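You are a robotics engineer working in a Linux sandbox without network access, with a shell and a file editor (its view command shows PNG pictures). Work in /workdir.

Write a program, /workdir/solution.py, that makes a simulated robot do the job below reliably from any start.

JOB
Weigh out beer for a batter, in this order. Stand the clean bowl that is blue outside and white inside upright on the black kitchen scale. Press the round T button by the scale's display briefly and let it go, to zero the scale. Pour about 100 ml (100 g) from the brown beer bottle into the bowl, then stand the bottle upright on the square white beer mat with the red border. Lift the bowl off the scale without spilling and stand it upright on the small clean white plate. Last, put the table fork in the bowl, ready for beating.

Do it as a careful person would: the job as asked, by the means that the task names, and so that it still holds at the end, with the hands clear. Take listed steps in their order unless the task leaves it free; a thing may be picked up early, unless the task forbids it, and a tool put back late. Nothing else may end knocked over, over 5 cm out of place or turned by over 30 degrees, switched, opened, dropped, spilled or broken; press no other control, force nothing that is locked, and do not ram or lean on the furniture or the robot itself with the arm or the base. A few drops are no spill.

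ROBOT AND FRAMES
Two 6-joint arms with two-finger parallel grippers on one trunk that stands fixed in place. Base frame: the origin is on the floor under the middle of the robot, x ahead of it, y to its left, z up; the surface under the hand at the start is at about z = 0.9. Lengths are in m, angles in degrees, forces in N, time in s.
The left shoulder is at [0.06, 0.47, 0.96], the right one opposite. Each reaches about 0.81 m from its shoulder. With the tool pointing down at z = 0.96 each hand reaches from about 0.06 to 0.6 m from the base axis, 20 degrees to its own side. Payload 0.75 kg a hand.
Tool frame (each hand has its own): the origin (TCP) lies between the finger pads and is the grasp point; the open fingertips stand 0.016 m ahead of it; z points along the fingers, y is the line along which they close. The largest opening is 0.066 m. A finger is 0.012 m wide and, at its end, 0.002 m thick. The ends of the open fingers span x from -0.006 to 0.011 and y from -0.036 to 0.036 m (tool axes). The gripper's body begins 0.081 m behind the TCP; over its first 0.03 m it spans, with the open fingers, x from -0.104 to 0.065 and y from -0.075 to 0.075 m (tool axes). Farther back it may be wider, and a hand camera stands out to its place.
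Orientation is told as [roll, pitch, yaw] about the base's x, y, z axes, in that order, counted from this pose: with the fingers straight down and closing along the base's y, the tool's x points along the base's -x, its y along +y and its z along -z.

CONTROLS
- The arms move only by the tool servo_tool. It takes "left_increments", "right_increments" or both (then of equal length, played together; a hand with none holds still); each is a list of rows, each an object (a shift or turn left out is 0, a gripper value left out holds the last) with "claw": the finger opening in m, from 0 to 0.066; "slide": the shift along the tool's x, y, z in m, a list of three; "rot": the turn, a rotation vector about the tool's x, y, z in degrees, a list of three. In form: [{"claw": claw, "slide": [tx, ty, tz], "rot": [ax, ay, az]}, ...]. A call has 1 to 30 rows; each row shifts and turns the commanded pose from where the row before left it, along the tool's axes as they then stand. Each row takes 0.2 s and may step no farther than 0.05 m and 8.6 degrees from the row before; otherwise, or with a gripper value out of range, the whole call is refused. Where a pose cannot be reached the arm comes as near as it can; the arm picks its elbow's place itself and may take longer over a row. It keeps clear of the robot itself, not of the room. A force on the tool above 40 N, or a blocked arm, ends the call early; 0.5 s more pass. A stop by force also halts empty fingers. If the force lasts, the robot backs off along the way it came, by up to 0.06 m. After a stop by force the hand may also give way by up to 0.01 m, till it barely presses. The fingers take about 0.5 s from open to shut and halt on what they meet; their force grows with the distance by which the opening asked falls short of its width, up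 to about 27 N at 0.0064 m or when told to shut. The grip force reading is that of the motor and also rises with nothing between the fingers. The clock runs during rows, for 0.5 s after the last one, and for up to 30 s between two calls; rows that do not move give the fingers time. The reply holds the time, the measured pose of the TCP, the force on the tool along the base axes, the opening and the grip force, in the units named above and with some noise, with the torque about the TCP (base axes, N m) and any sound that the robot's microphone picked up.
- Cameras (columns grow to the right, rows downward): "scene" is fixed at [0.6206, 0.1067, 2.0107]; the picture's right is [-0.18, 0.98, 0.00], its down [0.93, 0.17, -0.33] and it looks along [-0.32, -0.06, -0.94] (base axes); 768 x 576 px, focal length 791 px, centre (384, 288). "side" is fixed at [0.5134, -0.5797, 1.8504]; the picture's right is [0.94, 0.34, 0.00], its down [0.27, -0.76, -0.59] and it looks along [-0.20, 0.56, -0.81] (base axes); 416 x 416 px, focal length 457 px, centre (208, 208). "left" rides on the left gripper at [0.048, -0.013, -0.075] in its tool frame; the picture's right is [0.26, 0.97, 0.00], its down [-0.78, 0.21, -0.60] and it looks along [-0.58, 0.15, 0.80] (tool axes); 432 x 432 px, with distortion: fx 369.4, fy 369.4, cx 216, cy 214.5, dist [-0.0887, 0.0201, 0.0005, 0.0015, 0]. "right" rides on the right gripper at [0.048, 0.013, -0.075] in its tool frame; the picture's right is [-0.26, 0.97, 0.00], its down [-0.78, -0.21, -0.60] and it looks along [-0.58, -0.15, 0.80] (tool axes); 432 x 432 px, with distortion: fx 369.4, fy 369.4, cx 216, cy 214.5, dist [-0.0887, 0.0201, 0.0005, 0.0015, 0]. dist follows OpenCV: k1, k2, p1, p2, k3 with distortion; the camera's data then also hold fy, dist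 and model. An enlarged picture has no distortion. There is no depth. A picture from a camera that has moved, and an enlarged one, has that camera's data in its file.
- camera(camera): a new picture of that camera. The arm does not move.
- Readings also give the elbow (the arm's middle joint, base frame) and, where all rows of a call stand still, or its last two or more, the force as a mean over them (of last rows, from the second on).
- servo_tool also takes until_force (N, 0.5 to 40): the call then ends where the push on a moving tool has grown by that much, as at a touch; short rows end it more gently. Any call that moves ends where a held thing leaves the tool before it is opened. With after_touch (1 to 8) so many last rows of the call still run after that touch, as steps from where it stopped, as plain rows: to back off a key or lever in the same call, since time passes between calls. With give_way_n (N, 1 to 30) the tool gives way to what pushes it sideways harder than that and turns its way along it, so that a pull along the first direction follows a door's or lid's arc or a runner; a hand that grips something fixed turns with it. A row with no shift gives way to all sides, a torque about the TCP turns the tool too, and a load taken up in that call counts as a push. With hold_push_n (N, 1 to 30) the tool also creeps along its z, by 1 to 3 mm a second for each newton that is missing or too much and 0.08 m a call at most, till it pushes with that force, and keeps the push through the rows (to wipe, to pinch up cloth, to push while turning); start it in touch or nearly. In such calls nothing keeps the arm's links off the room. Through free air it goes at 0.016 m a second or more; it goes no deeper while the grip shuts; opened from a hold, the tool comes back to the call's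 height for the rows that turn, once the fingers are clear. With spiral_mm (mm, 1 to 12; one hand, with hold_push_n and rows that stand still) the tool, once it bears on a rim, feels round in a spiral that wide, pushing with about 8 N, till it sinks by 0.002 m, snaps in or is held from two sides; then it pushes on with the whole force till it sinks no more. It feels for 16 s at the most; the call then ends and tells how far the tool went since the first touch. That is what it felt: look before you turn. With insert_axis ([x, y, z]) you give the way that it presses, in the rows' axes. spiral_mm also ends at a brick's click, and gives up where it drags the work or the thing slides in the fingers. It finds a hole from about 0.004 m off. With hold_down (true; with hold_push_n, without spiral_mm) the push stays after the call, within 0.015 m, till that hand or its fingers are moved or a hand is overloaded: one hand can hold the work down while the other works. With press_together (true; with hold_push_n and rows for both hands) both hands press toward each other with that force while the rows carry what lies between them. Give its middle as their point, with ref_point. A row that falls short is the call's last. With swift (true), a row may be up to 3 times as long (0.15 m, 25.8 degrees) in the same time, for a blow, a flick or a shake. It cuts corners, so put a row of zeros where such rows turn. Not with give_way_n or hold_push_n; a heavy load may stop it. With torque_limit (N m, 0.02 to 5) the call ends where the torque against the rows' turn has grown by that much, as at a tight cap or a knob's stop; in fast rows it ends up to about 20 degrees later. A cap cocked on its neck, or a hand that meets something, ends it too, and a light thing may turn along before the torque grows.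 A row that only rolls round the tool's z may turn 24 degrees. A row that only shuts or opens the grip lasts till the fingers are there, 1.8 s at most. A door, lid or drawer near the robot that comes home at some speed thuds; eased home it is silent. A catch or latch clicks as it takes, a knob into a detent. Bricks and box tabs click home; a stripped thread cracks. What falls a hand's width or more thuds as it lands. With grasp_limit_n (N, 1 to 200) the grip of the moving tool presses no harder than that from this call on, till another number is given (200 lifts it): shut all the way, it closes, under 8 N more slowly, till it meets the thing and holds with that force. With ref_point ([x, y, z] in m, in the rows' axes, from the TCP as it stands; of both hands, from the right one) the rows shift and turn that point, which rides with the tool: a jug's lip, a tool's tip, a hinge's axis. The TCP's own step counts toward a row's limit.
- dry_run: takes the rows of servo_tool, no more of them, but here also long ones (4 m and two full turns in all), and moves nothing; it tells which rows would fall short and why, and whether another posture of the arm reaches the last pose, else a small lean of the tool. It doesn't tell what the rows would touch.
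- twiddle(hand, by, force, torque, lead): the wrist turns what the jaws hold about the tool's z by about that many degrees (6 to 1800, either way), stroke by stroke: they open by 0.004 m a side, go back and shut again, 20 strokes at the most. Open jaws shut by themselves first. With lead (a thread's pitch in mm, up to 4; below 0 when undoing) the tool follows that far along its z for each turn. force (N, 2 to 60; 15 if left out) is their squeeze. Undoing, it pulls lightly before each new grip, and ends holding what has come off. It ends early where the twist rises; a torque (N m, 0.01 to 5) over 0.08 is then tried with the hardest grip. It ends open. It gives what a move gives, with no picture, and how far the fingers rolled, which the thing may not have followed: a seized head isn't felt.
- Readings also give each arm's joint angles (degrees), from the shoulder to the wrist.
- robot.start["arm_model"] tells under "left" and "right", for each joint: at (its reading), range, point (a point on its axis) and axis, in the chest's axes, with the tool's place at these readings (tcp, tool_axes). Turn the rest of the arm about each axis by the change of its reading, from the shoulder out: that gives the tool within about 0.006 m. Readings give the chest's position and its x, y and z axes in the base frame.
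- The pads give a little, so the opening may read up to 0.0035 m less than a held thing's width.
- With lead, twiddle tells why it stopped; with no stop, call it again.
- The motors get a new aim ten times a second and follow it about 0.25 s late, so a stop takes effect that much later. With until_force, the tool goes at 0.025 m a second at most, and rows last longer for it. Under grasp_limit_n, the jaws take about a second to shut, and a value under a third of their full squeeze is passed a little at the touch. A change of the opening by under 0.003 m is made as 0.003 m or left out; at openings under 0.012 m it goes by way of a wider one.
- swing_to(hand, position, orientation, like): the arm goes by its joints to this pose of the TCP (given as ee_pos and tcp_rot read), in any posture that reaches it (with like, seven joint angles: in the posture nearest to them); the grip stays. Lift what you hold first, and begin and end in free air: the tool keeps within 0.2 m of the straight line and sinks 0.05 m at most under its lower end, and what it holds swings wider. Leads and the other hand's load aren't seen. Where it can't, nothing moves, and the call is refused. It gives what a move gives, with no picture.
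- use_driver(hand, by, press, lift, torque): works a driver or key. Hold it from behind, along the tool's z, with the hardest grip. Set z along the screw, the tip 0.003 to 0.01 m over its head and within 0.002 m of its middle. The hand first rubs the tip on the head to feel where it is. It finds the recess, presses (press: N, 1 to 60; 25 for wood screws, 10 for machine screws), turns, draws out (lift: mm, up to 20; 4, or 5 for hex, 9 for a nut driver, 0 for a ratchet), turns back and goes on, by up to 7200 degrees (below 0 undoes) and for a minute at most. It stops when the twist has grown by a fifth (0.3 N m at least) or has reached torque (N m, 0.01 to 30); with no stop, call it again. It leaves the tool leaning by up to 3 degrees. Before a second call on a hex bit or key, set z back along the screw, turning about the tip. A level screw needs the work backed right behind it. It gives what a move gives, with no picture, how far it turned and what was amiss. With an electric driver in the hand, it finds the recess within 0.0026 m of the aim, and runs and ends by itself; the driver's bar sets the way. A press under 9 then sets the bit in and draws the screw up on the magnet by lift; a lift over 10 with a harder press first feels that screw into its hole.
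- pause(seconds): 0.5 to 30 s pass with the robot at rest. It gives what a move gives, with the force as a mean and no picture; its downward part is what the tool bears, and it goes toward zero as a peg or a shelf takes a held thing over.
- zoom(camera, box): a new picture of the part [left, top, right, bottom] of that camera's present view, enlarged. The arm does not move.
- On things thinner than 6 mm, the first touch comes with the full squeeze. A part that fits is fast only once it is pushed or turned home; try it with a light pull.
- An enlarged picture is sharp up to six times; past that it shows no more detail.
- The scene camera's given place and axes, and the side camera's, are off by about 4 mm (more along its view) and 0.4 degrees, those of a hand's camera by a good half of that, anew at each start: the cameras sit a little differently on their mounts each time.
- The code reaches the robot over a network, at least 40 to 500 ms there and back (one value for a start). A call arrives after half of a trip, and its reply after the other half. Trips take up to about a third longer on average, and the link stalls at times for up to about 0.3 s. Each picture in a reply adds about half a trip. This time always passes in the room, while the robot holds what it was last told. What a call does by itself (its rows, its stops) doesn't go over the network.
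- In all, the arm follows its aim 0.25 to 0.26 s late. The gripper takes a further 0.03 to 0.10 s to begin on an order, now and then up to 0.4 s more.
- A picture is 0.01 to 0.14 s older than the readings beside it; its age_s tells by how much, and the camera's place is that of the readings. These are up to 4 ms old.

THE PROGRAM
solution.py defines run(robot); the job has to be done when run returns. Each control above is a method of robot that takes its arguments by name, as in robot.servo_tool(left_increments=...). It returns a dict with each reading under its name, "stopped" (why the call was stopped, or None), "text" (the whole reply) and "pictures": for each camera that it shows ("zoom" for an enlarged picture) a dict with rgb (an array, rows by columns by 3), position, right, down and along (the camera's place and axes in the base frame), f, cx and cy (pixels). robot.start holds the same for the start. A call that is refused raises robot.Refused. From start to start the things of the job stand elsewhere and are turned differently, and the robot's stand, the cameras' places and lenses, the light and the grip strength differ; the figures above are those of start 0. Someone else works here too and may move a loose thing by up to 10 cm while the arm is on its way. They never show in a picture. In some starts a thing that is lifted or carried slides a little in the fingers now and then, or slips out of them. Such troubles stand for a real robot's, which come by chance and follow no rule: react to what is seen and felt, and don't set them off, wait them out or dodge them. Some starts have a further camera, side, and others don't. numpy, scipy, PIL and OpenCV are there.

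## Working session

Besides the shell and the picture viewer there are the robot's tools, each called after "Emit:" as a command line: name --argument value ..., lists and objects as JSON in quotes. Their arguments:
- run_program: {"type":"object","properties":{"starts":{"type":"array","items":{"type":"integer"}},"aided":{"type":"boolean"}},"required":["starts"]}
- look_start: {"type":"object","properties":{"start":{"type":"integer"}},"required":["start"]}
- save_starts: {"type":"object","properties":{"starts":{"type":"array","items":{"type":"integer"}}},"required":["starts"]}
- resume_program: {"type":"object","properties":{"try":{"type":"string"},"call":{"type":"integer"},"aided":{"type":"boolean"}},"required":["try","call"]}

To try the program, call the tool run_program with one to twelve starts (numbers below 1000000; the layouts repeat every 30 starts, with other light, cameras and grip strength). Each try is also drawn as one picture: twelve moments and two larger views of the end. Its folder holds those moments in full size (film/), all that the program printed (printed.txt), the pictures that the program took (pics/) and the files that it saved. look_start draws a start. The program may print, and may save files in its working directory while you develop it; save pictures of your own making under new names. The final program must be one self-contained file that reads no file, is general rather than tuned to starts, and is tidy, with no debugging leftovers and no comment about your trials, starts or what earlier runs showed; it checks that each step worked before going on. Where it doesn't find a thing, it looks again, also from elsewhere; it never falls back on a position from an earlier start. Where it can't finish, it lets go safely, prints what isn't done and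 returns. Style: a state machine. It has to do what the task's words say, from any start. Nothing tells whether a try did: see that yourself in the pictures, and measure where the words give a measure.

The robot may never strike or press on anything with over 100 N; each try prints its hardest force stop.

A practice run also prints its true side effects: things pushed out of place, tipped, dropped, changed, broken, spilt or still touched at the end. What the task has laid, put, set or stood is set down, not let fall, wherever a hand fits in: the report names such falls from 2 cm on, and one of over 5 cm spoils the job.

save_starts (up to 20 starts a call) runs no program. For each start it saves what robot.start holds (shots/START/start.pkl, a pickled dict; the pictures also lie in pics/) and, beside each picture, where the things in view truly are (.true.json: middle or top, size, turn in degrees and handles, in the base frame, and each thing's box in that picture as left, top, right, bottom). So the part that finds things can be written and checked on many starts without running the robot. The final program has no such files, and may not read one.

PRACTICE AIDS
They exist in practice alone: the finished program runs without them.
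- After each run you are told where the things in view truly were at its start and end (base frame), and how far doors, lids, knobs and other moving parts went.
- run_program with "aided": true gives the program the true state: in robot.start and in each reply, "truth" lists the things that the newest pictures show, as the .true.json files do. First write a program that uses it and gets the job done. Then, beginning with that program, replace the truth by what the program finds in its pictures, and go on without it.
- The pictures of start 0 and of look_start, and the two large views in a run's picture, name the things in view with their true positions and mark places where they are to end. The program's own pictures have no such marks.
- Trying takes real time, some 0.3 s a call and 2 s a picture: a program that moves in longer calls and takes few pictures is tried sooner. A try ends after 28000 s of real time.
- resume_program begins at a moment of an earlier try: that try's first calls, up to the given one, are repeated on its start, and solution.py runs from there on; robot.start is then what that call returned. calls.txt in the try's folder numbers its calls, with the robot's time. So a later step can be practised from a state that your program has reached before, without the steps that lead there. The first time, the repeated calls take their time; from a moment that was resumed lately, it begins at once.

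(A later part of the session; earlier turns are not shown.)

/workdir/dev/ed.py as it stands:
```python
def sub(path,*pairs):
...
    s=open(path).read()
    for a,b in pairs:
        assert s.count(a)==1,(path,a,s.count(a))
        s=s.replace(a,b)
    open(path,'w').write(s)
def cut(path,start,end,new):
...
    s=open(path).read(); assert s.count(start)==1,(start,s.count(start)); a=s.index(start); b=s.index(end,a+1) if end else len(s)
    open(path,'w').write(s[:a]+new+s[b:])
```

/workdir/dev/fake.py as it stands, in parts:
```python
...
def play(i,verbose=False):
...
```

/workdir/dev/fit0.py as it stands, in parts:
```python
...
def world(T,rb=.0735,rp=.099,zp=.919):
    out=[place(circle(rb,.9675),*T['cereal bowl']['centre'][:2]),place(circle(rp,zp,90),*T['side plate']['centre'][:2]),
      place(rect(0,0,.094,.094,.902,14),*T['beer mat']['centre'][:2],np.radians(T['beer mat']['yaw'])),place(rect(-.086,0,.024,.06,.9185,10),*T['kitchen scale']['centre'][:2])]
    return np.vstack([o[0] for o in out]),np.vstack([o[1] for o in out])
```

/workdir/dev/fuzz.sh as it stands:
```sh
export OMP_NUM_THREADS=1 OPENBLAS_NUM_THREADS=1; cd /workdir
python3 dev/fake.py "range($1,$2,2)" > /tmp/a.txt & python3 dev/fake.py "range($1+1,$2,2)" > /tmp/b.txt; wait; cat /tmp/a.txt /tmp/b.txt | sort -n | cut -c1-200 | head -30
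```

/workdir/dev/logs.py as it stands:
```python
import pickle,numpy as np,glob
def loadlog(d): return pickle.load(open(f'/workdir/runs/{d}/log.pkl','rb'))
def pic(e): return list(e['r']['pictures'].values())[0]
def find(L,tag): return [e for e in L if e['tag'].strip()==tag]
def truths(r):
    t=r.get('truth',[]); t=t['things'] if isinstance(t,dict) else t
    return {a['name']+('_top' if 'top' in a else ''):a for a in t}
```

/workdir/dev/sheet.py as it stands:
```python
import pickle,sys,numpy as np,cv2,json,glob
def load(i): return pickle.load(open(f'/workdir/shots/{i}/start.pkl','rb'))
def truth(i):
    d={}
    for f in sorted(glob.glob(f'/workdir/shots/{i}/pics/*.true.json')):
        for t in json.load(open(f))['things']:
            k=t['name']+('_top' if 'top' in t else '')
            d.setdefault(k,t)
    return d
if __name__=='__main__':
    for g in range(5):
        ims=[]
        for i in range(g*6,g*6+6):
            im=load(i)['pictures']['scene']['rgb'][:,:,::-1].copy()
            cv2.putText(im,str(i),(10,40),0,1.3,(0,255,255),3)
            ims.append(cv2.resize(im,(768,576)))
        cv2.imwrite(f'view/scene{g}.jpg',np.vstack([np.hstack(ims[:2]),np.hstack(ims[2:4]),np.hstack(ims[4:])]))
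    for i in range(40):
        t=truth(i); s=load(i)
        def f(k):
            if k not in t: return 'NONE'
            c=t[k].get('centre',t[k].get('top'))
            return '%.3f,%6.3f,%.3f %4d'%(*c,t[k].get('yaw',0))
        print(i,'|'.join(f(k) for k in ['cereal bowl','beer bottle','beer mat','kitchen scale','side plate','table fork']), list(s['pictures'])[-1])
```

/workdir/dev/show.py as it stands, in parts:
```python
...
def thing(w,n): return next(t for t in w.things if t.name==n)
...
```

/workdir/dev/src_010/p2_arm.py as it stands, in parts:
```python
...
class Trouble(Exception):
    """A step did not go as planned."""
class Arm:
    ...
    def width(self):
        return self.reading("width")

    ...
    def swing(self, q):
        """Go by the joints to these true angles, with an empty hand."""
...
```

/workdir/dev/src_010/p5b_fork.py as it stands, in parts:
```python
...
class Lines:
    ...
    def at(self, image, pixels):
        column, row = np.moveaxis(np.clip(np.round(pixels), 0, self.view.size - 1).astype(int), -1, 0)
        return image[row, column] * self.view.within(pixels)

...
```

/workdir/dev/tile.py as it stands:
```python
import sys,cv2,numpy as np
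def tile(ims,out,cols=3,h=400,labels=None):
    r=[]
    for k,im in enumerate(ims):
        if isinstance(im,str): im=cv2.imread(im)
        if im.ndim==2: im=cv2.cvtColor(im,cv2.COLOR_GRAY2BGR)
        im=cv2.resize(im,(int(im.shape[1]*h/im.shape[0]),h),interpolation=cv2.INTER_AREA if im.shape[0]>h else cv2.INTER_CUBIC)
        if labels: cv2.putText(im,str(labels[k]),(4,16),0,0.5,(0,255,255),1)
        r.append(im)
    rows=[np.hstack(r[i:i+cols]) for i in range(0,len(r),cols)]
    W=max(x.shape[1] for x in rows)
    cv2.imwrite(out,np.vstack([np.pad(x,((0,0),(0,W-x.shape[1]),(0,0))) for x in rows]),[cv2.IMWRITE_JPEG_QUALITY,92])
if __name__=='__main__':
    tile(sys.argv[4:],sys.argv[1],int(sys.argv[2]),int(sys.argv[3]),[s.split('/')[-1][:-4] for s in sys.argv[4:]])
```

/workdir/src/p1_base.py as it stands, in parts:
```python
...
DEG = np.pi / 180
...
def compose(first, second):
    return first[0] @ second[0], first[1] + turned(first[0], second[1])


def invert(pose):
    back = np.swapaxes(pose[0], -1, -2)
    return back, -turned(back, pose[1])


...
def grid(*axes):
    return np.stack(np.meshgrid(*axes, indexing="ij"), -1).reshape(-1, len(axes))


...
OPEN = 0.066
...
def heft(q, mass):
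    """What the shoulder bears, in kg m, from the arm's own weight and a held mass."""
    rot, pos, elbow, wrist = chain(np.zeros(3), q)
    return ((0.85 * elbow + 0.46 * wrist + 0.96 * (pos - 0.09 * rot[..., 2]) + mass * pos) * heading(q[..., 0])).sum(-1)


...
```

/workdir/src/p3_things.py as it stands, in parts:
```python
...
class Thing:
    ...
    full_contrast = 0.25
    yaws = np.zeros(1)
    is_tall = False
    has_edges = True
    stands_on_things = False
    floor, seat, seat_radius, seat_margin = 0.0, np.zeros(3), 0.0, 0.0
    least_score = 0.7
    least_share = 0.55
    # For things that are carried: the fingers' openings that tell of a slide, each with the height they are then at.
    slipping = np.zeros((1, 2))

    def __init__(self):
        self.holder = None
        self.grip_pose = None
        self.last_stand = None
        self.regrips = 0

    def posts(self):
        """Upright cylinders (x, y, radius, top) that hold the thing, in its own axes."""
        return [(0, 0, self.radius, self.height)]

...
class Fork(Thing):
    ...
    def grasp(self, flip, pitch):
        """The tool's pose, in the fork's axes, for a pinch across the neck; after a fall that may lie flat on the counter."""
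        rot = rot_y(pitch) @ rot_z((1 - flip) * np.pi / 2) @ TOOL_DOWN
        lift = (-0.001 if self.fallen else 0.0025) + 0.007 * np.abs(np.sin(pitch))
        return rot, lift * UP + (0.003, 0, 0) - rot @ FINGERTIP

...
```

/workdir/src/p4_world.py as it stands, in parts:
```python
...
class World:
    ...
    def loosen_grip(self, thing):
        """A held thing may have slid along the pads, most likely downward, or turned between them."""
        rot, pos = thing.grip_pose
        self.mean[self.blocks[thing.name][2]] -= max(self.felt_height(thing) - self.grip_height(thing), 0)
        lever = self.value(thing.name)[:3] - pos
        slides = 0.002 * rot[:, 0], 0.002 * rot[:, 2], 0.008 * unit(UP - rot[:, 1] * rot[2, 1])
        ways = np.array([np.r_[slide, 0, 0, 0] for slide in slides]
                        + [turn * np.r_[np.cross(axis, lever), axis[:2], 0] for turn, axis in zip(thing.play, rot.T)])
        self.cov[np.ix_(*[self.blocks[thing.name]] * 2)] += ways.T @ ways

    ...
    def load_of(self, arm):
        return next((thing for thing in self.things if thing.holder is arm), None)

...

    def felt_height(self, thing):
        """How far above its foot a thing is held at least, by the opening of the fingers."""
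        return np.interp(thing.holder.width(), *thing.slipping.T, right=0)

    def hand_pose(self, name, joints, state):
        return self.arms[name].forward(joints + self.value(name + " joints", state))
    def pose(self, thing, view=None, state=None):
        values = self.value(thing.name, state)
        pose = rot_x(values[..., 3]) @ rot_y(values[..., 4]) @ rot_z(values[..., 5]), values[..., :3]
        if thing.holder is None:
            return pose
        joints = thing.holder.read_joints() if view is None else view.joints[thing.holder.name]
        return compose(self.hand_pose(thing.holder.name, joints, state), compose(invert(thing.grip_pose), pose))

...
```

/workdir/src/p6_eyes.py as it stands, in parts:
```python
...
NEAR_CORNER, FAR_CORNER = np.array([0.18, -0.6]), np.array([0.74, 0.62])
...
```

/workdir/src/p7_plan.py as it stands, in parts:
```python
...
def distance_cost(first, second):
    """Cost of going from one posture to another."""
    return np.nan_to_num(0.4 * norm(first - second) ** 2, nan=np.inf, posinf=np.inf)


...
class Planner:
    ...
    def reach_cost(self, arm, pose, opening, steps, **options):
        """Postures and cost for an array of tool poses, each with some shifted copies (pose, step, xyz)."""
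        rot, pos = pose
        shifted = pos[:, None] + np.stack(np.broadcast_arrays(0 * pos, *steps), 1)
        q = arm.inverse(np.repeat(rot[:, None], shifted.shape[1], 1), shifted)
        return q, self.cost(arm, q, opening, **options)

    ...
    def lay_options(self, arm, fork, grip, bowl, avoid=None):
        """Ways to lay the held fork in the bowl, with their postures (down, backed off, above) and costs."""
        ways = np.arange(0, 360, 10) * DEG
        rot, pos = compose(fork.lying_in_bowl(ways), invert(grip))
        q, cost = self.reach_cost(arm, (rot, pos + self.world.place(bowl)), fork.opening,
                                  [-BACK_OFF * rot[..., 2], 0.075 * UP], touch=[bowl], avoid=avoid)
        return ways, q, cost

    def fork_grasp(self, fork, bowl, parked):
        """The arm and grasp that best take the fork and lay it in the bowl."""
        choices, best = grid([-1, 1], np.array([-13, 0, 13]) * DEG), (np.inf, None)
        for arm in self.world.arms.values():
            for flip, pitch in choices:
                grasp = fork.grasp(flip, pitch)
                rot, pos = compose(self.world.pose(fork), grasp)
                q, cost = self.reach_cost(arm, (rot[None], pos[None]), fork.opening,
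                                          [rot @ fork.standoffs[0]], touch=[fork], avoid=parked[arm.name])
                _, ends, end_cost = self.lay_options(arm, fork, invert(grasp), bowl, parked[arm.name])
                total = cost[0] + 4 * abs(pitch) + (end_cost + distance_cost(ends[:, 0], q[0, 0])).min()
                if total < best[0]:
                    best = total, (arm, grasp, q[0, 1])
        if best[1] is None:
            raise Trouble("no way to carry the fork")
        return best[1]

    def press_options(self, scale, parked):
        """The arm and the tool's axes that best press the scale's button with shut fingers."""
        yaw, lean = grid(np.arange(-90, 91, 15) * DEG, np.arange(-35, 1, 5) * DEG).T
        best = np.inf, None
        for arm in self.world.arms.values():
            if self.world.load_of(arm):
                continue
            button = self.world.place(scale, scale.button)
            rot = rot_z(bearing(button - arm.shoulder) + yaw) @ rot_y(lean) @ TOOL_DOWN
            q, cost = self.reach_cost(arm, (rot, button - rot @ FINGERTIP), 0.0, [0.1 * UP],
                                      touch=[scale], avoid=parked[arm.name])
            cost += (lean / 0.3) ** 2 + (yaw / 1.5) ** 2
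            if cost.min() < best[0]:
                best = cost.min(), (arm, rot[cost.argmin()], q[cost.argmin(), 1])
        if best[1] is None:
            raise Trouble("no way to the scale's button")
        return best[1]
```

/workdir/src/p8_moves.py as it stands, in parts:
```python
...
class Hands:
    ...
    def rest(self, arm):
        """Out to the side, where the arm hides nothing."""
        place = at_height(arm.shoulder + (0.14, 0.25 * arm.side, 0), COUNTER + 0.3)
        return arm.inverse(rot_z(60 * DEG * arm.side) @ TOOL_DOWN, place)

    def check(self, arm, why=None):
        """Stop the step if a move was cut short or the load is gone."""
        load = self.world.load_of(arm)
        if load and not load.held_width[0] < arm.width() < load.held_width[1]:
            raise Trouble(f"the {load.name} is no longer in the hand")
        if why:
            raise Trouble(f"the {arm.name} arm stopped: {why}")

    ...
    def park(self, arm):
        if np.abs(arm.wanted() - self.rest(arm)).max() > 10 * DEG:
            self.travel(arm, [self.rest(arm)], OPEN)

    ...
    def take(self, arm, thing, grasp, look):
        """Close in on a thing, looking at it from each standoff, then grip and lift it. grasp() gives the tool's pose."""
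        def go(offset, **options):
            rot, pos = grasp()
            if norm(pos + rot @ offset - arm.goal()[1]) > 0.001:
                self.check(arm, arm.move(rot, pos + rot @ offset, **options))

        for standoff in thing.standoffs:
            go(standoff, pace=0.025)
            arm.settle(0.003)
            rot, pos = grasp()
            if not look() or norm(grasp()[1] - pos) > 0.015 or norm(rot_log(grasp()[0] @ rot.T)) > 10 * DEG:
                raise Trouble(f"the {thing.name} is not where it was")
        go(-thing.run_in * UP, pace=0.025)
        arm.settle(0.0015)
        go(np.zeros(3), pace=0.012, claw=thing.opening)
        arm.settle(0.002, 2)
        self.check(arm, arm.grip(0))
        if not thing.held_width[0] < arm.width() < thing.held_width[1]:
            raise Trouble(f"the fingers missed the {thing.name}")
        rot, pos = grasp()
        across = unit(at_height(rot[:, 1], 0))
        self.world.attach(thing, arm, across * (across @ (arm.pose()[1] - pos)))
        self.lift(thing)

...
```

```bash
cd /workdir; cat src/p9_job.py
```

```text
# ---------------------------------------------------------------- the job

TARGET_GRAMS = 100
MOST_TILT = 104
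MOST_TRIES = 6


class Job:
    """A state machine: each state does one step and checks it; the next state follows from what holds by then."""

    def __init__(self, robot):
        self.link, self.world = Link(robot), World()
        self.world.arms.update({name: Arm(self.link, self.world, name) for name in ("left", "right")})
        self.eyes, self.planner = Eyes(self.link, self.world), Planner(self.world)
        self.hands = Hands(self.link, self.world, self.eyes, self.planner)
        self.bowl, self.scale, self.bottle = Bowl(), Scale(), Bottle()
        self.mat, self.plate, self.fork = Mat(), Plate(), Fork()
        self.surveyed = self.calibrated = self.zeroed = self.poured = self.fork_in = self.inspected = False
        self.grams = self.pressed = self.tilt = 0

    def next_state(self):
        if not self.surveyed:
            return self.survey
        if not self.calibrated:
            return self.calibrate
        if not self.poured:
            if not self.stands(self.bowl, self.scale):
                return self.bowl_to_scale
            return self.pour if self.zeroed else self.zero_scale
        if not self.stands(self.bottle, self.mat):
            return self.bottle_to_mat
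        if not self.stands(self.bowl, self.plate):
            return self.bowl_to_plate
        if not self.fork_in:
            return self.fork_to_bowl
        return None if self.inspected else self.inspect

    def run(self):
        tries = {}
        while state := self.next_state():
            name = state.__name__.replace("_", " ")
            tries[name] = tries.get(name, 0) + 1
            if tries[name] > MOST_TRIES:
                return self.give_up()
            print(f"{self.link.now():6.1f} s  {name}")
            try:
                state()
            except (Trouble, self.link.robot.Refused) as trouble:
                print(f"{self.link.now():6.1f} s  trouble: {trouble}")
                self.attempt(self.recover)
        print(f"Done: {self.grams} g of beer, bottle on the mat, bowl on the plate, fork in the bowl.")

    def attempt(self, action, *arguments):
        try:
            action(*arguments)
        except (Trouble, self.link.robot.Refused) as trouble:
            print(f"{self.link.now():6.1f} s  trouble: {trouble}")

    def stands(self, thing, base):
        if thing.holder or thing not in self.world.things or base not in self.world.things:
            return False
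        return norm((self.world.place(thing) - self.world.place(base, base.seat))[:2]) < base.seat_margin

    def rim(self):
        return self.world.place(self.bowl, self.bowl.height * UP)

    def require(self, *things):
        for thing in things:
            if not thing.holder and self.eyes.confirm(thing) is False:
                raise Trouble(f"the {thing.name} is not where it was")

    # ---- finding the things

    def survey(self):
        for arm in self.hands.arms:
            if not self.world.load_of(arm):
                if self.planner.back == FAR_CORNER[0]:
                    arm.swing(self.hands.rest(arm))
                self.hands.park(arm)
        wanted = [self.plate, self.scale, self.mat, self.bowl, self.bottle]
        for camera in self.eyes.fixed:
            missing = [thing for thing in wanted if thing not in self.world.things]
            whole = missing and self.eyes.take(camera)
            for thing in missing:
                self.eyes.scan(camera, thing, whole)
        for thing in wanted:
            if thing not in self.world.things:
                self.search_by_hand(thing)
        self.planner.back = max(self.world.place(self.scale)[0] + 0.125, self.world.place(self.bottle)[0] + 0.05)
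        self.surveyed = True

    def search_by_hand(self, thing):
        for y in (0.15, -0.15, 0.38, -0.38):
            arm = self.world.arms["left" if y > 0 else "right"]
            if not self.world.load_of(arm):
                self.hands.watch(arm, np.array([0.42, y, COUNTER]), (0.42, 0.48))
                view = self.eyes.take(arm.name)
                self.world.update(view)
                found = self.eyes.scan(arm.name, thing, view)
                self.hands.park(arm)
                if found:
                    return
        raise Trouble(f"the {thing.name} is nowhere to be seen")

    def calibrate(self):
        """Look at known things from several sides with each hand, to learn where the hands truly are."""
        world = self.world
        display, plate, bowl = world.place(self.scale, self.scale.display), world.place(self.plate), self.rim()
        for name, points in (("right", (plate, (plate + display) / 2, display)),
                             ("left", (bowl, (bowl + world.place(self.mat)) / 2, (bowl + display) / 2))):
            arm, good = world.arms[name], 0
            for point, wish in zip(points, ((0, -0.1), (-1.1, 0.3), (1.1, -0.3))):
                self.hands.watch(arm, point, (0.33, 0.28, 0.38), wish=(wish[0] * -arm.side, wish[1]))
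                good += bool(world.update(self.eyes.take(name)))
            if good < 2:
                raise Trouble(f"the {name} hand's camera does not see the things")
            if name == "right":
                self.hands.park(arm)
        self.calibrated = True

    # ---- the steps

    def bowl_to_scale(self):
        if self.bottle.holder:
            self.hands.stand(self.bottle)
        self.zeroed = self.grams > 0
        self.carry_bowl(self.scale)

    def bowl_to_plate(self):
        self.carry_bowl(self.plate)

    def carry_bowl(self, base):
        """Stand the bowl on a base or, if neither arm reaches both places, on the counter in between."""
        hands, world, bowl = self.hands, self.world, self.bowl
        relay = None
        if not bowl.holder:
            self.require(bowl, base)
            spot = world.place(base, base.seat)
            plan = self.planner.bowl_grasp(bowl, world.place(bowl), spot, hands.parked)
            if not plan:
                relay = self.planner.relay_spot(bowl, spot, hands.parked)
                plan = self.planner.bowl_grasp(bowl, world.place(bowl), relay, hands.parked)
            arm, (rot, pos), first, last = plan
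            hands.park(world.other(arm))
            hands.travel(arm, [arm.inverse(rot, world.place(bowl) + pos + rot @ bowl.standoffs[0])], OPEN)
            sight = world.place(base, base.display) if base is self.scale else spot
            hands.stand_by(arm, sight, np.linspace(first, last, 4), invert((rot, pos)), bowl)
            hands.take(arm, bowl, lambda: (rot, world.place(bowl) + pos),
                       lambda: self.eyes.spots(arm.name, bowl) or self.eyes.confirm(bowl))
        arm = bowl.holder
        if relay is None:
            hands.stand(bowl, base)
        else:
            bowl.last_stand = relay
            hands.stand(bowl)
        hands.park(arm)
        self.require(bowl, base)

    def read_scale(self, arm, avoid=None):
        """Bring this hand's camera to where it can read the display, and read it."""
        for skip in (0, 10, 40):
            self.hands.watch(arm, self.world.place(self.scale, self.scale.display), (0.22, 0.27, 0.33), skip, avoid=avoid)
            grams = self.eyes.grams(arm.name, self.scale)
            if grams is not None:
                return grams
        raise Trouble("the display cannot be read")

    def zero_scale(self):
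        arm, rot, posture = self.planner.press_options(self.scale, self.hands.parked)
        if not self.world.load_of(self.world.other(arm)):
            self.hands.park(self.world.other(arm))
        if self.read_scale(arm) < 100 and not self.pressed:
            raise Trouble("the scale does not feel the bowl")
        self.hands.travel(arm, [posture])
        arm.settle()
        self.require(self.scale)
        press = self.world.place(self.scale, self.scale.button) - rot @ FINGERTIP
        self.hands.check(arm, arm.move(rot, press + 0.009 * UP, pace=0.02, claw=0))
        arm.settle(0.001, 4)
        depth = 0.01 + 0.004 * min(self.pressed, 3)
        heights = np.r_[np.linspace(0.004, -depth, 4), -depth, 0, 0.015, 0.035, 0.06, 0.08, 0.09]
        self.pressed += 1
        self.hands.check(arm, arm.follow(arm.inverse(np.tile(rot, (len(heights), 1, 1)), press + heights[:, None] * UP)))
        if self.read_scale(arm) > 1:
            raise Trouble("the display does not show zero")
        self.zeroed = True
        self.hands.park(arm)

    def take_bottle(self, rim):
        world, bottle = self.world, self.bottle
        self.require(bottle)
        arm, (rot, pos), posture = self.planner.bottle_grasp(bottle, rim, world.place(self.mat, self.mat.seat),
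                                                             self.hands.parked)
        self.hands.park(self.world.other(arm))
        self.hands.travel(arm, [posture], OPEN)
        self.hands.take(arm, bottle, lambda: (rot, world.place(bottle) + pos), lambda: self.eyes.spots(arm.name, bottle))

    def pour(self):
        hands, bottle = self.hands, self.bottle
        if not bottle.holder:
            self.require(self.bowl)
            self.take_bottle(self.rim())
        arm, rim = bottle.holder, self.rim()
        ways, postures, cost = self.planner.pour_options(arm, bottle, self.world.in_hand(bottle), rim,
                                                         hands.parked[arm.name])
        order = ranked(cost + distance_cost(postures[:, 0], arm.wanted()))
        chosen = order[hands.travel(arm, postures[order, 0])]
        way, postures = ways[chosen], postures[chosen]
        centres, radii = self.planner.balls_now(arm, postures)
        reader = self.world.other(arm)
        shown = self.read_scale(reader, (centres.reshape(-1, 3), np.tile(radii, len(postures))))
        if self.grams == 0 and shown > 3:
            self.zeroed = False
            raise Trouble("the display does not show zero")
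        self.grams = shown
        self.require(self.bowl)
        if hands.has_slid(bottle):
            hands.stand(bottle)
            raise Trouble("the bottle has slid in the fingers")
        if not self.stands(self.bowl, self.scale) or norm(self.rim() - rim) > 0.01:
            raise Trouble("the bowl is not where it was")
        grip, rim = self.world.in_hand(bottle), self.rim()

        def tilt_through(tilts):
            poses = self.planner.pour_poses(arm, grip, rim, *way, np.array(tilts, float))
            self.tilt = tilts[-1]
            hands.check(arm, arm.follow(arm.inverse(*poses), burden=bottle.mass))
            if self.tilt and self.world.felt_height(bottle):
                raise Trouble("the bottle has slid in the fingers")

        self.tilt = 0
        hands.check(arm, arm.move(*(part[0] for part in self.planner.pour_poses(arm, grip, rim, *way, np.zeros(1)))))
        try:
            tilt_through(50 * eased(16))
            for _ in range(3):
                self.dose(tilt_through, reader)
                if self.grams >= TARGET_GRAMS - 5 or self.tilt >= MOST_TILT - 12:
                    break
        finally:
            bottle.mass, self.bowl.mass = Bottle.mass - self.grams / 1000, Bowl.mass + self.grams / 1000
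            if arm.width() > bottle.held_width[0]:
                tilt_through(self.tilt * (1 - eased(4 + int(self.tilt / 4))))
        self.poured = True

    def dose(self, tilt_through, reader):
        """Tilt on in steps that are sized by the display, and cut the stream off as it nears the target."""
        step, then, blind = 0.0, self.link.now() - 1, 0
        while self.tilt < MOST_TILT:
            shown = self.eyes.grams(reader.name, self.scale, refit=False)
            if shown is None or not -6 < shown - self.grams < 120:
                blind += 1
                if blind > 1:
                    raise Trouble("the display cannot be read")
                continue
            rate = max(shown - self.grams, 0) / (self.link.now() - then)
            self.grams, then, blind = max(shown, self.grams), self.link.now(), 0
            if shown + rate >= TARGET_GRAMS - 1:
                break
            per_degree = np.interp(self.tilt, (60, 75, 82), (5, 13, 20))
            room = TARGET_GRAMS + 3 - shown - 2.2 * rate - 0.7 * step * per_degree * (shown > 0)
            step = np.clip(0.7 * room / per_degree, 0, np.interp(self.tilt, (68, 78), (3, 1.25)))
            tilt_through([self.tilt + step])
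        tilt_through(self.tilt - np.array([5, 9, 10]))
        self.link.wait(1.5)
        self.grams = self.eyes.grams(reader.name, self.scale) or self.grams

    def bottle_to_mat(self):
        hands, bottle = self.hands, self.bottle
        if not bottle.holder:
            self.take_bottle(None)
        arm = bottle.holder
        self.require(self.mat)
        spot = self.world.place(self.mat, self.mat.seat)
        postures, cost = self.planner.stand_options(arm, bottle, self.world.in_hand(bottle), spot, hands.parked[arm.name])
        cost = cost + distance_cost(postures[:, 2], arm.wanted())
        if not np.isfinite(cost.min()):
            hands.stand(bottle)
            return
        hands.stand_by(arm, spot, np.linspace(arm.wanted(), postures[cost.argmin(), 0], 4), self.world.in_hand(bottle), bottle)
        self.eyes.measure_held(bottle)
        hands.stand(bottle, self.mat)
        self.eyes.spots(arm.name, bottle)
        hands.park(arm)
        self.require(bottle, self.mat)

    def fork_to_bowl(self):
        hands, world, fork = self.hands, self.world, self.fork
        if not fork.holder:
            for arm in hands.arms:
                hands.park(arm)
            if fork.fallen and self.fork_is_in():
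                return
            self.find_fork()
            arm, grasp, posture = self.planner.fork_grasp(fork, self.bowl, hands.parked)
            hands.travel(arm, [posture], OPEN)
            hands.take(arm, fork, lambda: compose(world.pose(fork), grasp), lambda: self.eyes.spots_fork(arm.name, fork))
        arm = fork.holder
        self.require(self.bowl)
        grip, foot = world.in_hand(fork), world.place(self.bowl)
        ways, q, cost = self.planner.lay_options(arm, fork, grip, self.bowl)
        order = ranked(cost + distance_cost(q[:, 2], arm.wanted()))
        way = ways[order[hands.travel(arm, q[order, 2])]]
        self.require(self.bowl)
        if norm(world.place(self.bowl) - foot) > 0.012:
            raise Trouble("the bowl is not where it was")
        rot, pos = compose(fork.lying_in_bowl(way), invert(grip))
        hands.check(arm, arm.move(rot, pos + world.place(self.bowl) + 0.012 * UP, pace=0.02))
        arm.settle(0.002)
        hands.check(arm, arm.move(rot, pos + world.place(self.bowl), least=3))
        hands.let_go(arm, fork.opening)
        fork.holder, fork.fallen = None, True
        hands.back_off(arm)
        hands.park(arm)
        if not self.fork_is_in():
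            raise Trouble("the fork is not to be seen in the bowl")

    def fork_is_in(self):
        self.require(self.bowl)
        self.fork_in = any(self.eyes.fork_is_in(camera, self.fork, self.bowl) for camera in self.eyes.fixed)
        if not self.fork_in:
            arm = self.world.arms["right"]
            self.hands.watch(arm, self.rim(), (0.3, 0.26, 0.35))
            self.fork_in = self.eyes.fork_is_in(arm.name, self.fork, self.bowl)
            self.hands.park(arm)
        return self.fork_in

    def find_fork(self):
        """Look along the counter, first round where the fork last was or round the bowl; then with the hands."""
        world, fork = self.world, self.fork
        first = world.place(fork if fork in world.things else self.bowl)[1]
        centres = sorted(grid([self.planner.back - 0.2], np.arange(-0.5, 0.51, 0.2), [COUNTER]),
                         key=lambda centre: abs(centre[1] - first))
        if any(self.eyes.scan_for_fork(camera, fork, centre) for camera in self.eyes.fixed for centre in centres):
            return
        for centre in centres:
            arm = world.arms["left" if centre[1] > 0 else "right"]
            self.hands.park(world.other(arm))
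            for wish in ((0, 0), (1.2, 0)):
                self.hands.watch(arm, centre, (0.27, 0.23, 0.31), wish=wish)
                if self.eyes.spots_fork(arm.name, fork, centre):
                    return
        raise Trouble("the fork is nowhere to be seen")

    def inspect(self):
        for arm in self.hands.arms:
            self.hands.park(arm)
        self.require(self.bowl, self.plate, self.bottle, self.mat)
        self.inspected = True

    # ---- when a step fails

    def recover(self):
        """Let go of what is not held well, get the free hands out of the way and look for everything anew."""
        world, hands = self.world, self.hands
        for arm in hands.arms:
            load = world.load_of(arm)
            if load and load.held_width[0] < arm.width() < load.held_width[1]:
                if arm.lost_aim:
                    self.attempt(hands.stand, load)
                continue
            if load is self.fork:
                load.holder, load.fallen = None, True
            elif load:
                spot = world.place(load)
                world.put(load, at_height(spot, world.support(load, spot[:2])), world.value(load.name)[5], 0.01)
            hands.let_go(arm, OPEN)
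            if arm.pose()[1][2] < COUNTER + 0.16:
                self.attempt(hands.back_off, arm)
        for thing in list(world.things):
            if thing.has_edges and not thing.holder:
                self.eyes.confirm(thing)
        for arm in hands.arms:
            if not world.load_of(arm):
                hands.park(arm)
        for thing in list(world.things):
            if thing.has_edges and not thing.holder and self.eyes.confirm(thing) is False:
                world.things.remove(thing)
                self.surveyed = False

    def give_up(self):
        for arm in self.hands.arms:
            load = self.world.load_of(arm)
            if load:
                self.attempt(self.hands.stand, load)
        for arm in self.hands.arms:
            if not self.world.load_of(arm):
                self.attempt(self.hands.park, arm)
        steps = (("bowl on the scale and scale zeroed", self.zeroed), ("beer poured", self.poured),
                 ("bottle on the mat", self.stands(self.bottle, self.mat)),
                 ("bowl on the plate", self.stands(self.bowl, self.plate)), ("fork in the bowl", self.fork_in),
                 ("last look", self.inspected))
        print("Not done: " + "; ".join(step for step, done in steps if not done) + ".")


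def run(robot):
    Job(robot).run()
```

```bash
cd /workdir; cat dev/fake.py; cat dev/shim.py; cat dev/e_job.py; time bash dev/fuzz.sh 0 30
```

```text
"""Kinematic stand-in for the robot: tests flow and planning on the saved layouts."""
from lib import *
import traceback
class Refused(Exception): pass
class Kin:
    Refused=Refused
    def __init__(s,i):
        s.start=load(i); s.r={k:v for k,v in s.start.items() if k not in('pictures','arm_model','text')}
        link,w=setup(s.start); s.arms=w.arms; s.q={h:a.read_joints() for h,a in w.arms.items()}; s.cmd=dict(s.q); s.gain=np.random.default_rng(i).uniform(.8,1.25,(2,6)); s.t=0; s.calls=0; s.job=None; s.trace=[]; s.level=0; s.out=0; s.tared=False
    def reply(s):
        s.calls+=1; r=dict(s.r); r['time_s']=s.t; r['stopped']=None
        for h,a in s.arms.items():
            R,p=a.forward(s.q[h]); r[h+'_ee_pos']=p.tolist(); r[h+'_tcp_rot']=Rotation.from_matrix(R@TOOL_DOWN).as_euler('xyz',degrees=True).tolist()
            r[h+'_joint angles']=np.insert(s.q[h]*a.signs/DEG,2,0).tolist()
        s.r=r; return r
    def servo_tool(s,**kw):
        for h,a in s.arms.items():
            rows=kw.get(h+'_increments')
            if not rows: continue
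            assert len(rows)<=30
            R,p=a.forward(s.cmd[h])
            for row in rows:
                if norm(np.array(row['slide']))>.05 or norm(np.array(row['rot']))>8.6: raise Refused(f"row too long {norm(np.array(row['slide'])):.3f} {norm(np.array(row['rot'])):.1f}")
                p=p+R@row['slide']; R=R@rot_exp(np.array(row['rot'])*DEG); q=a.inverse(R,p)
                assert np.isfinite(q).all() and np.abs(q-s.q[h]).max()<30*DEG,(q/DEG,s.q[h]/DEG)
                s.drive(h,q); s.t+=.2; s.trace.append((s.state,h,dict(s.q)))
                if 'claw' in row:
                    w=row['claw']
                    if w==0:
                        for t,ww in((s.job.bowl,.0105),(s.job.bottle,.058),(s.job.fork,.006)):
                            if t in s.job.world.things and norm(s.job.world.place(t)[:2]-p[:2])<(.085 if t is s.job.bowl else .02) and p[2]<1.03 and s.state!='zero_scale': w=ww
                        if s.state=='zero_scale': s.tared=True
                    s.r[h+'_width']=w
                s.flow(.2)
            s.t+=.7; s.flow(.7)
        return s.reply()
    def drive(s,h,q):
        a=s.arms[h]; ld=s.job.world.load_of(s.job.world.arms[h]); m=ld.mass if ld and s.job.world.place(ld)[2]>.921 else 0
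        G=a.lead(q,0,m); F=(a.lead(q,1,m)-G)*s.gain[1]*1.08; free=q-G*s.gain[0]; s.cmd[h]=q; s.q[h]=np.clip(s.q[h],free-F,free+F)
    def flow(s,dt):
        b=s.job.bottle
        if b.holder:
            tilt=np.arccos(np.clip((b.holder.forward(s.q[b.holder.name])[0]@b.grip_pose[0].T)[2,2],-1,1))/DEG
            s.out+=max(20*(tilt-85)-s.out,0)*(1-np.exp(-dt/1.7))
    def swing_to(s,hand,position,orientation,like):
        s.drive(hand,np.array(like)[REAL_JOINTS]*s.arms[hand].signs*DEG); s.t+=3; return s.reply()
    def pause(s,seconds): s.t+=seconds; s.flow(seconds); return s.reply()
def true_put(w,t,T):
    a=T.get(NAMES[t.name]) or dict(centre=np.array(T['side plate']['centre'])+(-.01,.2,0),yaw=-90)
    yaw=a['yaw']+(90 if t.name=='scale' else 0)
    w.put(t,[*a['centre'][:2],.9],yaw*DEG if len(t.yaws)>1 else 0,.001)
def shuffled(T,seed):
    import copy; T=copy.deepcopy(T); g=np.random.default_rng(seed); Rr={'cereal bowl':.078,'beer bottle':.035,'beer mat':.06,'side plate':.1,'table fork':.02}
    sc=np.array((T.get('kitchen scale') or dict(centre=np.array(T['side plate']['centre'])+(-.01,.2,0)))['centre']); T['kitchen scale']=dict(centre=sc,yaw=-90)
    while True:
        n=g.choice(list(Rr),p=(.3,.3,.2,.1,.1)); c=np.array(T[n]['centre'])+g.uniform(.05,.1)*heading(g.uniform(0,7))
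        if not sc[0]-.18+Rr[n]<c[0]<sc[0]+.16-Rr[n]: continue
        if norm(np.maximum(np.abs(c-sc)[:2]-(.11,.085),0))<Rr[n]: continue
        if any(norm((c-T[m]['centre'])[:2])<Rr[n]+Rr[m] for m in Rr if m!=n): continue
        T[n]['centre']=c; T['moved']=f'{n} {c[:2].round(2)}'; return T
def play(i,verbose=False):
    k=Kin(i%30); T=truth(i%30)
    if i>=30: T=shuffled(T,i)
    job=Job(k); k.job=job; e=job.eyes; w=job.world; k.pics=0
    def take(*a,**kw): k.pics+=1; k.t+=.2; return 1
    e.take=take; e.confirm=lambda t: take() and True; e.spots=lambda c,t: take() and True; e.spots_fork=e.spots
    e.scan=lambda c,t,v: true_put(w,t,T) or True
    w.update=lambda v,things=None: things or w.things
    e.grams=lambda c,sc,refit=True: take() and (int(k.out) if k.tared else 333)
    job.find_fork=lambda: true_put(w,job.fork,T)
    e.fork_is_in=lambda *a: True; e.measure_held=lambda t: take()
    ns=job.next_state
    def nxt():
        s=ns(); k.state=s.__name__ if s else ''; return s
    job.next_state=nxt
    k.notes=[]
    for name in('bowl_grasp','press_options','bottle_grasp','fork_grasp'):
        def wrapf(f,name=name):
            def g(*a,**kw):
                t0=time.process_time(); r=f(*a,**kw); k.notes.append(r and f"{name[:6]}:{r[0].name[0]} {np.round(r[2]/DEG).astype(int)} {time.process_time()-t0:.1f}s" or 'none'); return r
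            return g
        setattr(job.planner,name,wrapf(getattr(job.planner,name)))
    import io,contextlib; buf=io.StringIO(); t0=time.time()
    try:
        with contextlib.redirect_stdout(buf): job.run()
    except Exception: buf.write(traceback.format_exc())
    out=buf.getvalue().strip().split('\n')
    if verbose or len(out)>10 or 'Done' not in out[-1]: print(i,T.get('moved',''),len(out),f'{k.t:.0f}s',out[-1][:30],sorted({o[19:] for o in out if 'trouble' in o}))
    if verbose or 'Traceback' in buf.getvalue(): print(buf.getvalue())
    if verbose: print('\n'.join(k.notes))
    return k
if __name__=='__main__':
    for i in eval(sys.argv[1]): play(i,len(sys.argv)>2)
# ---- development shim
import os, sys, pickle, time
START=int(os.getcwd().split('start')[-1].split('_')[0])
sys.stdout=open('out.txt','w',buffering=1)
np.set_printoptions(precision=4,suppress=True,linewidth=200)
LOG=[]; TAG=['']; TRUTH={}
class Spy:
    def __init__(s,robot):
        s._r=robot; s.Refused=robot.Refused; s.start=robot.start; s.resumed='arm_model' not in robot.start or robot.start.get('time_s',1)>0
        if s.resumed:
            f=f'/workdir/shots/{START}/start.pkl'
            if not os.path.exists(f): f=sorted(__import__('glob').glob(f'/workdir/runs/*_start{START}/start.pkl'))[0]
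            first=pickle.load(open(f,'rb')); s.start={**first,**robot.pause(seconds=.5),'pictures':first['pictures']}
        else: pickle.dump(s.start,open('start.pkl','wb'))
        s.state=s.start; s._note('start',{},s.start)
    def _note(s,name,kw,r):
        t=r.get('truth',[]); t=t['things'] if isinstance(t,dict) else t
        for a in t: TRUTH[a['name']+('_top' if 'top' in a else '')]=a
        if 'left_ee_pos' in r: s.state={k:v for k,v in r.items() if k not in('pictures','text','truth')}
        LOG.append(dict(tag=f"{name} {kw.get('camera','')} {TAG[0]}".replace('  ',' '),kw=kw,r=r,state=s.state,extra=EXTRA()))
    def __getattr__(s,name):
        def f(**kw):
            r=getattr(s._r,name)(**kw); s._note(name,kw,r); return r
        return f
def EXTRA(): return None
def th(k):
    t=TRUTH[k]; return t['centre'],t.get('yaw'),t.get('tilt'),t.get('foot_top_z')
def run(robot):
    try: experiment(Spy(robot))
    finally: pickle.dump(LOG,open('log.pkl','wb'))
JOB=[None]
def EXTRA():
    j=JOB[0]
    if j is None: return None
    w=j.world
    return dict(things={t.name:(*w.pose(t),t.holder and t.holder.name) for t in w.things},mean=w.mean.copy(),cov=w.cov.astype(np.float32),blocks=dict(w.blocks),
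        grips={t.name:t.grip_pose for t in w.things if t.holder},aim={h:a.aim.copy() for h,a in w.arms.items()},trim={h:a.trim.copy() for h,a in w.arms.items()},target={h:a.target.copy() for h,a in w.arms.items()},senses={h:a.senses.copy() for h,a in w.arms.items()},wall=(time.time(),time.process_time()),
        stack=[f.f_code.co_name for f in frames()],grams=j.grams,tilt=j.tilt)
def frames():
    f=sys._getframe(); out=[]
    while f: out.append(f); f=f.f_back
    return [f for f in out[::-1] if f.f_code.co_filename==out[0].f_code.co_filename][2:-4]
def experiment(robot):
    job=Job(robot); JOB[0]=job
    ns=job.next_state
    def nxt():
        s=ns(); TAG[0]=s.__name__ if s else ''; return s
    job.next_state=nxt
    PATCH(job)
    job.run()
def PATCH(job): pass
def restore_job(job,run,call,**flags):
    L=pickle.load(open(f'/workdir/runs/{run}/log.pkl','rb')); x,y=L[call+1]['extra'],L[call]['extra']; w=job.world
    w.mean,w.cov,w.blocks=x['mean'].copy(),x['cov'].astype(float),dict(x['blocks'])
    for n,(R,p,h) in x['things'].items():
        t=getattr(job,n); w.things.append(t)
        if h: t.holder=w.arms[h]; t.grip_pose=x['grips'][n]; t.last_stand=w.value(n)[:3].copy()
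    for h,a in w.arms.items(): a.aim,a.trim,a.target,a.senses,a.lost_aim=x['aim'][h],y['trim'][h],y['target'][h],y['senses'][h],False
    job.planner.back=max(w.place(job.scale)[0]+0.125,w.place(job.bottle)[0]+0.05)
    job.surveyed=job.calibrated=True; job.grams=x['grams']; job.__dict__.update(flags)
real	0m56.920s
user	1m39.854s
sys	0m10.038s
```

```bash
cd /workdir; export OMP_NUM_THREADS=1 OPENBLAS_NUM_THREADS=1; cat dev/lib.py; python3 dev/fake.py '[17,6]' v; time bash dev/fuzz.sh 30 200
```

```text
import sys,glob; sys.path.insert(0,'/workdir/dev')
for f in sorted(glob.glob('/workdir/src/p*.py')): exec(compile(open(f).read(),f,'exec'))
from logs import *
from sheet import load,truth
from tile import tile
import time
np.set_printoptions(precision=4,suppress=True,linewidth=200)
NAMES={'plate':'side plate','bowl':'cereal bowl','mat':'beer mat','scale':'kitchen scale','bottle':'beer bottle','fork':'table fork'}
class FakeRobot:
    def __init__(s,start): s.start=start
def setup(start):
    link=Link(FakeRobot(start)); w=World(); w.arms.update({h:Arm(link,w,h) for h in('left','right')}); return link,w
def view_of(link,w,e):
    link.readings={**link.readings,**e['state']}; c=e['kw']['camera'] if 'kw' in e else e['tag'].split()[1]
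    v=View(c,pic(e),w.arms); w.admit(v); return v
def draw(w,v,k=2,things=None):
    im=np.clip(v.rgb[:,:,::-1],0,255).astype(np.uint8); free=w.free_of_cover(v)
    im=cv2.resize(im,None,fx=k,fy=k,interpolation=cv2.INTER_CUBIC)
    cs,_=cv2.findContours(cv2.resize(1-free,None,fx=k,fy=k,interpolation=0),cv2.RETR_LIST,cv2.CHAIN_APPROX_SIMPLE); cv2.drawContours(im,cs,-1,(255,128,0),1)
    for t in things or w.things:
        o=Outline(w,v,t,w.mean); off,f=o.measure(4)
        for a,vis,ff,r in zip(o.at,o.visible,f,off/o.noise):
            if v.within(a): cv2.circle(im,tuple(np.round((a+.5)*k-.5).astype(int)),2,(0,255,0) if ff and abs(r)<2.2 else (0,0,255) if vis else (255,0,255),-1)
    return im
17  10 312s Done: 98 g of beer, bottle on  []
   0.0 s  survey
   6.0 s  calibrate
  46.8 s  bowl to scale
 103.2 s  zero scale
 134.3 s  pour
 207.5 s  bottle to mat
 233.9 s  bowl to plate
 273.3 s  fork to bowl
 311.3 s  inspect
Done: 98 g of beer, bottle on the mat, bowl on the plate, fork in the bowl.

bowl_g:r [ 64  34  65 -16  61 -51] 0.1s
press_:r [38 12 79 -3 79 17] 0.0s
bottle:l [ -52   28   98  132   42 -143] 0.3s
bowl_g:r [ 49  28  71 -24  71 -20] 0.1s
fork_g:r [ 16  -7 104   0  83 107] 0.1s
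6  10 310s Done: 98 g of beer, bottle on  []
   0.0 s  survey
   6.0 s  calibrate
  46.4 s  bowl to scale
  99.6 s  zero scale
 131.5 s  pour
 203.3 s  bottle to mat
 230.0 s  bowl to plate
 268.5 s  fork to bowl
 308.9 s  inspect
Done: 98 g of beer, bottle on the mat, bowl on the plate, fork in the bowl.

bowl_g:r [56 38 63 23 47 99] 0.1s
press_:r [38 12 79 -3 79 17] 0.0s
bottle:l [ -55   26  102  115   55 -135] 0.2s
bowl_g:r [ 49  28  72 -24  70 -20] 0.1s
fork_g:r [ 11  -6 103   0  83 -79] 0.0s
106 table fork [ 0.3 -0.2] 20 291s Not done: fork in the bowl; la ['no way to carry the fork']
126 cereal bowl [0.51 0.17] 11 328s Done: 98 g of beer, bottle on  []
real	6m31.652s
user	11m37.649s
sys	0m49.247s
```

```bash
cd /workdir/dev; export OMP_NUM_THREADS=1 OPENBLAS_NUM_THREADS=1; cat ed.py; cat > /tmp/e1.py <<'EOF'
from ed import *
sub('p3_things',
("""    # For things that are carried: the fingers' openings that tell of a slide, each with the height they are then at.
    slipping = np.zeros((1, 2))
""","""    # For things that are carried: the fingers' openings that tell of a slide, each with the height they are then at.
    slipping = np.zeros((1, 2))
    grip_height, held_width = 0.0, (0.0, OPEN)
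"""),
('''    def posts(self):
        """Upright cylinders''','''    def is_held(self, width):
        return self.held_width[0] < width < self.held_width[1]

    def felt_height(self, width):
        """How far above its foot the thing is held at least, by the opening of the fingers."""
        return np.interp(width, *self.slipping.T, right=0)

    def posts(self):
        """Upright cylinders'''),
("lift = (-0.001 if self.fallen else 0.0025)","lift = (-0.001 if self.fallen else 0.001)"))
sub('p4_world',
("max(self.felt_height(thing) - self.grip_height(thing), 0)","max(thing.felt_height(thing.holder.width()) - self.grip_height(thing), 0)"),
('''    def felt_height(self, thing):
        """How far above its foot a thing is held at least, by the opening of the fingers."""
        return np.interp(thing.holder.width(), *thing.slipping.T, right=0)

''',''))
sub('p8_moves',
("if load and not load.held_width[0] < arm.width() < load.held_width[1]:","if load and not load.is_held(arm.width()):"),
("if not thing.held_width[0] < arm.width() < thing.held_width[1]:","if not thing.is_held(arm.width()) or thing.felt_height(arm.width()) > thing.grip_height + 0.025:"))
sub('p9_job',
("if self.tilt and self.world.felt_height(bottle):","if self.tilt and bottle.felt_height(arm.width()):"),
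("if arm.width() > bottle.held_width[0]:","if bottle.is_held(arm.width()):"),
("if load and load.held_width[0] < arm.width() < load.held_width[1]:","if load and load.is_held(arm.width()):"),
("""            if not self.world.load_of(arm):
                if self.planner.back == FAR_CORNER[0]:
                    arm.swing(self.hands.rest(arm))
                self.hands.park(arm)
""","""            if not self.world.things:
                arm.swing(self.hands.rest(arm))
            elif not self.world.load_of(arm):
                self.hands.park(arm)
"""))
cut('p7_plan','    def fork_grasp(','    def press_options(','''    def fork_grasp(self, fork, bowl, parked):
        """The arm and grasp that best take the fork and lay it in the bowl.

        If there is no other way, the fingers may come near the low things beside it.
        """
        choices, best = grid([-1, 1], np.array([-13, 0, 13]) * DEG), (np.inf, None)
        low_things = [thing for thing in self.world.things if not thing.is_tall]
        for arm in self.world.arms.values():
            for flip, pitch in choices:
                grasp = fork.grasp(flip, pitch)
                rot, pos = compose(self.world.pose(fork), grasp)
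                _, ends, end_cost = self.lay_options(arm, fork, invert(grasp), bowl, parked[arm.name])
                for touch, penalty in (([fork], 0), (low_things, 50)):
                    q, cost = self.reach_cost(arm, (rot[None], pos[None]), fork.opening,
                                              [rot @ fork.standoffs[0]], touch=touch, avoid=parked[arm.name])
                    total = cost[0] + penalty + 4 * abs(pitch) + (end_cost + distance_cost(ends[:, 0], q[0, 0])).min()
                    if total < best[0]:
                        best = total, (arm, grasp, q[0, 1])
        if best[1] is None:
            raise Trouble("no way to carry the fork")
        return best[1]

''')
EOF
PYTHONPATH=. python3 /tmp/e1.py; cat > t45.py <<'EOF'
from fake import *
for i in eval(sys.argv[1]):
    k=play(i); out={}
    for st,h,q in k.trace:
        m={'pour':.42,'bottle_to_mat':.32,'bowl_to_plate':.433,'bowl_to_scale':.333}.get(st)
        if m: out[st,h]=max(out.get((st,h),0),float(heft(q[h],m)))
    print(i,{f'{a[0][:9]}.{a[1][0]}':round(v,2) for a,v in out.items()})
EOF
python3 t45.py '[106,17,6,14,4,13]'
```

```text
def sub(path,*pairs):
    path='/workdir/src/'+path.replace('.py','')+'.py' if '/' not in path else path
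    s=open(path).read()
    for a,b in pairs:
        assert s.count(a)==1,(path,a,s.count(a))
        s=s.replace(a,b)
    open(path,'w').write(s)
def cut(path,start,end,new):
    path='/workdir/src/'+path.replace('.py','')+'.py' if '/' not in path else path
    s=open(path).read(); assert s.count(start)==1,(start,s.count(start)); a=s.index(start); b=s.index(end,a+1) if end else len(s)
    open(path,'w').write(s[:a]+new+s[b:])
106 {'bowl_to_s.l': 1.04, 'bowl_to_s.r': 0.53, 'pour.l': 0.93, 'pour.r': 0.92, 'bottle_to.r': 0.87, 'bottle_to.l': 0.74, 'bowl_to_p.r': 1.07, 'bowl_to_p.l': 0.84}
17 {'bowl_to_s.l': 0.8, 'bowl_to_s.r': 1.15, 'pour.l': 1.37, 'pour.r': 0.91, 'bottle_to.r': 0.98, 'bottle_to.l': 1.14, 'bowl_to_p.r': 1.11, 'bowl_to_p.l': 1.1}
6 {'bowl_to_s.l': 0.87, 'bowl_to_s.r': 1.22, 'pour.l': 1.29, 'pour.r': 0.91, 'bottle_to.r': 1.05, 'bottle_to.l': 1.13, 'bowl_to_p.r': 1.11, 'bowl_to_p.l': 1.1}
14 {'bowl_to_s.l': 0.82, 'bowl_to_s.r': 1.09, 'pour.l': 1.25, 'pour.r': 0.72, 'bottle_to.r': 0.75, 'bottle_to.l': 0.99, 'bowl_to_p.r': 0.94, 'bowl_to_p.l': 1.27}
4 {'bowl_to_s.l': 0.84, 'bowl_to_s.r': 1.11, 'pour.l': 1.24, 'pour.r': 0.73, 'bottle_to.r': 0.81, 'bottle_to.l': 0.99, 'bowl_to_p.r': 0.87, 'bowl_to_p.l': 1.17}
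13 {'bowl_to_s.l': 1.17, 'bowl_to_s.r': 0.71, 'pour.l': 1.19, 'pour.r': 0.7, 'bottle_to.r': 1.07, 'bottle_to.l': 0.93, 'bowl_to_p.r': 1.14, 'bowl_to_p.l': 0.93}
```

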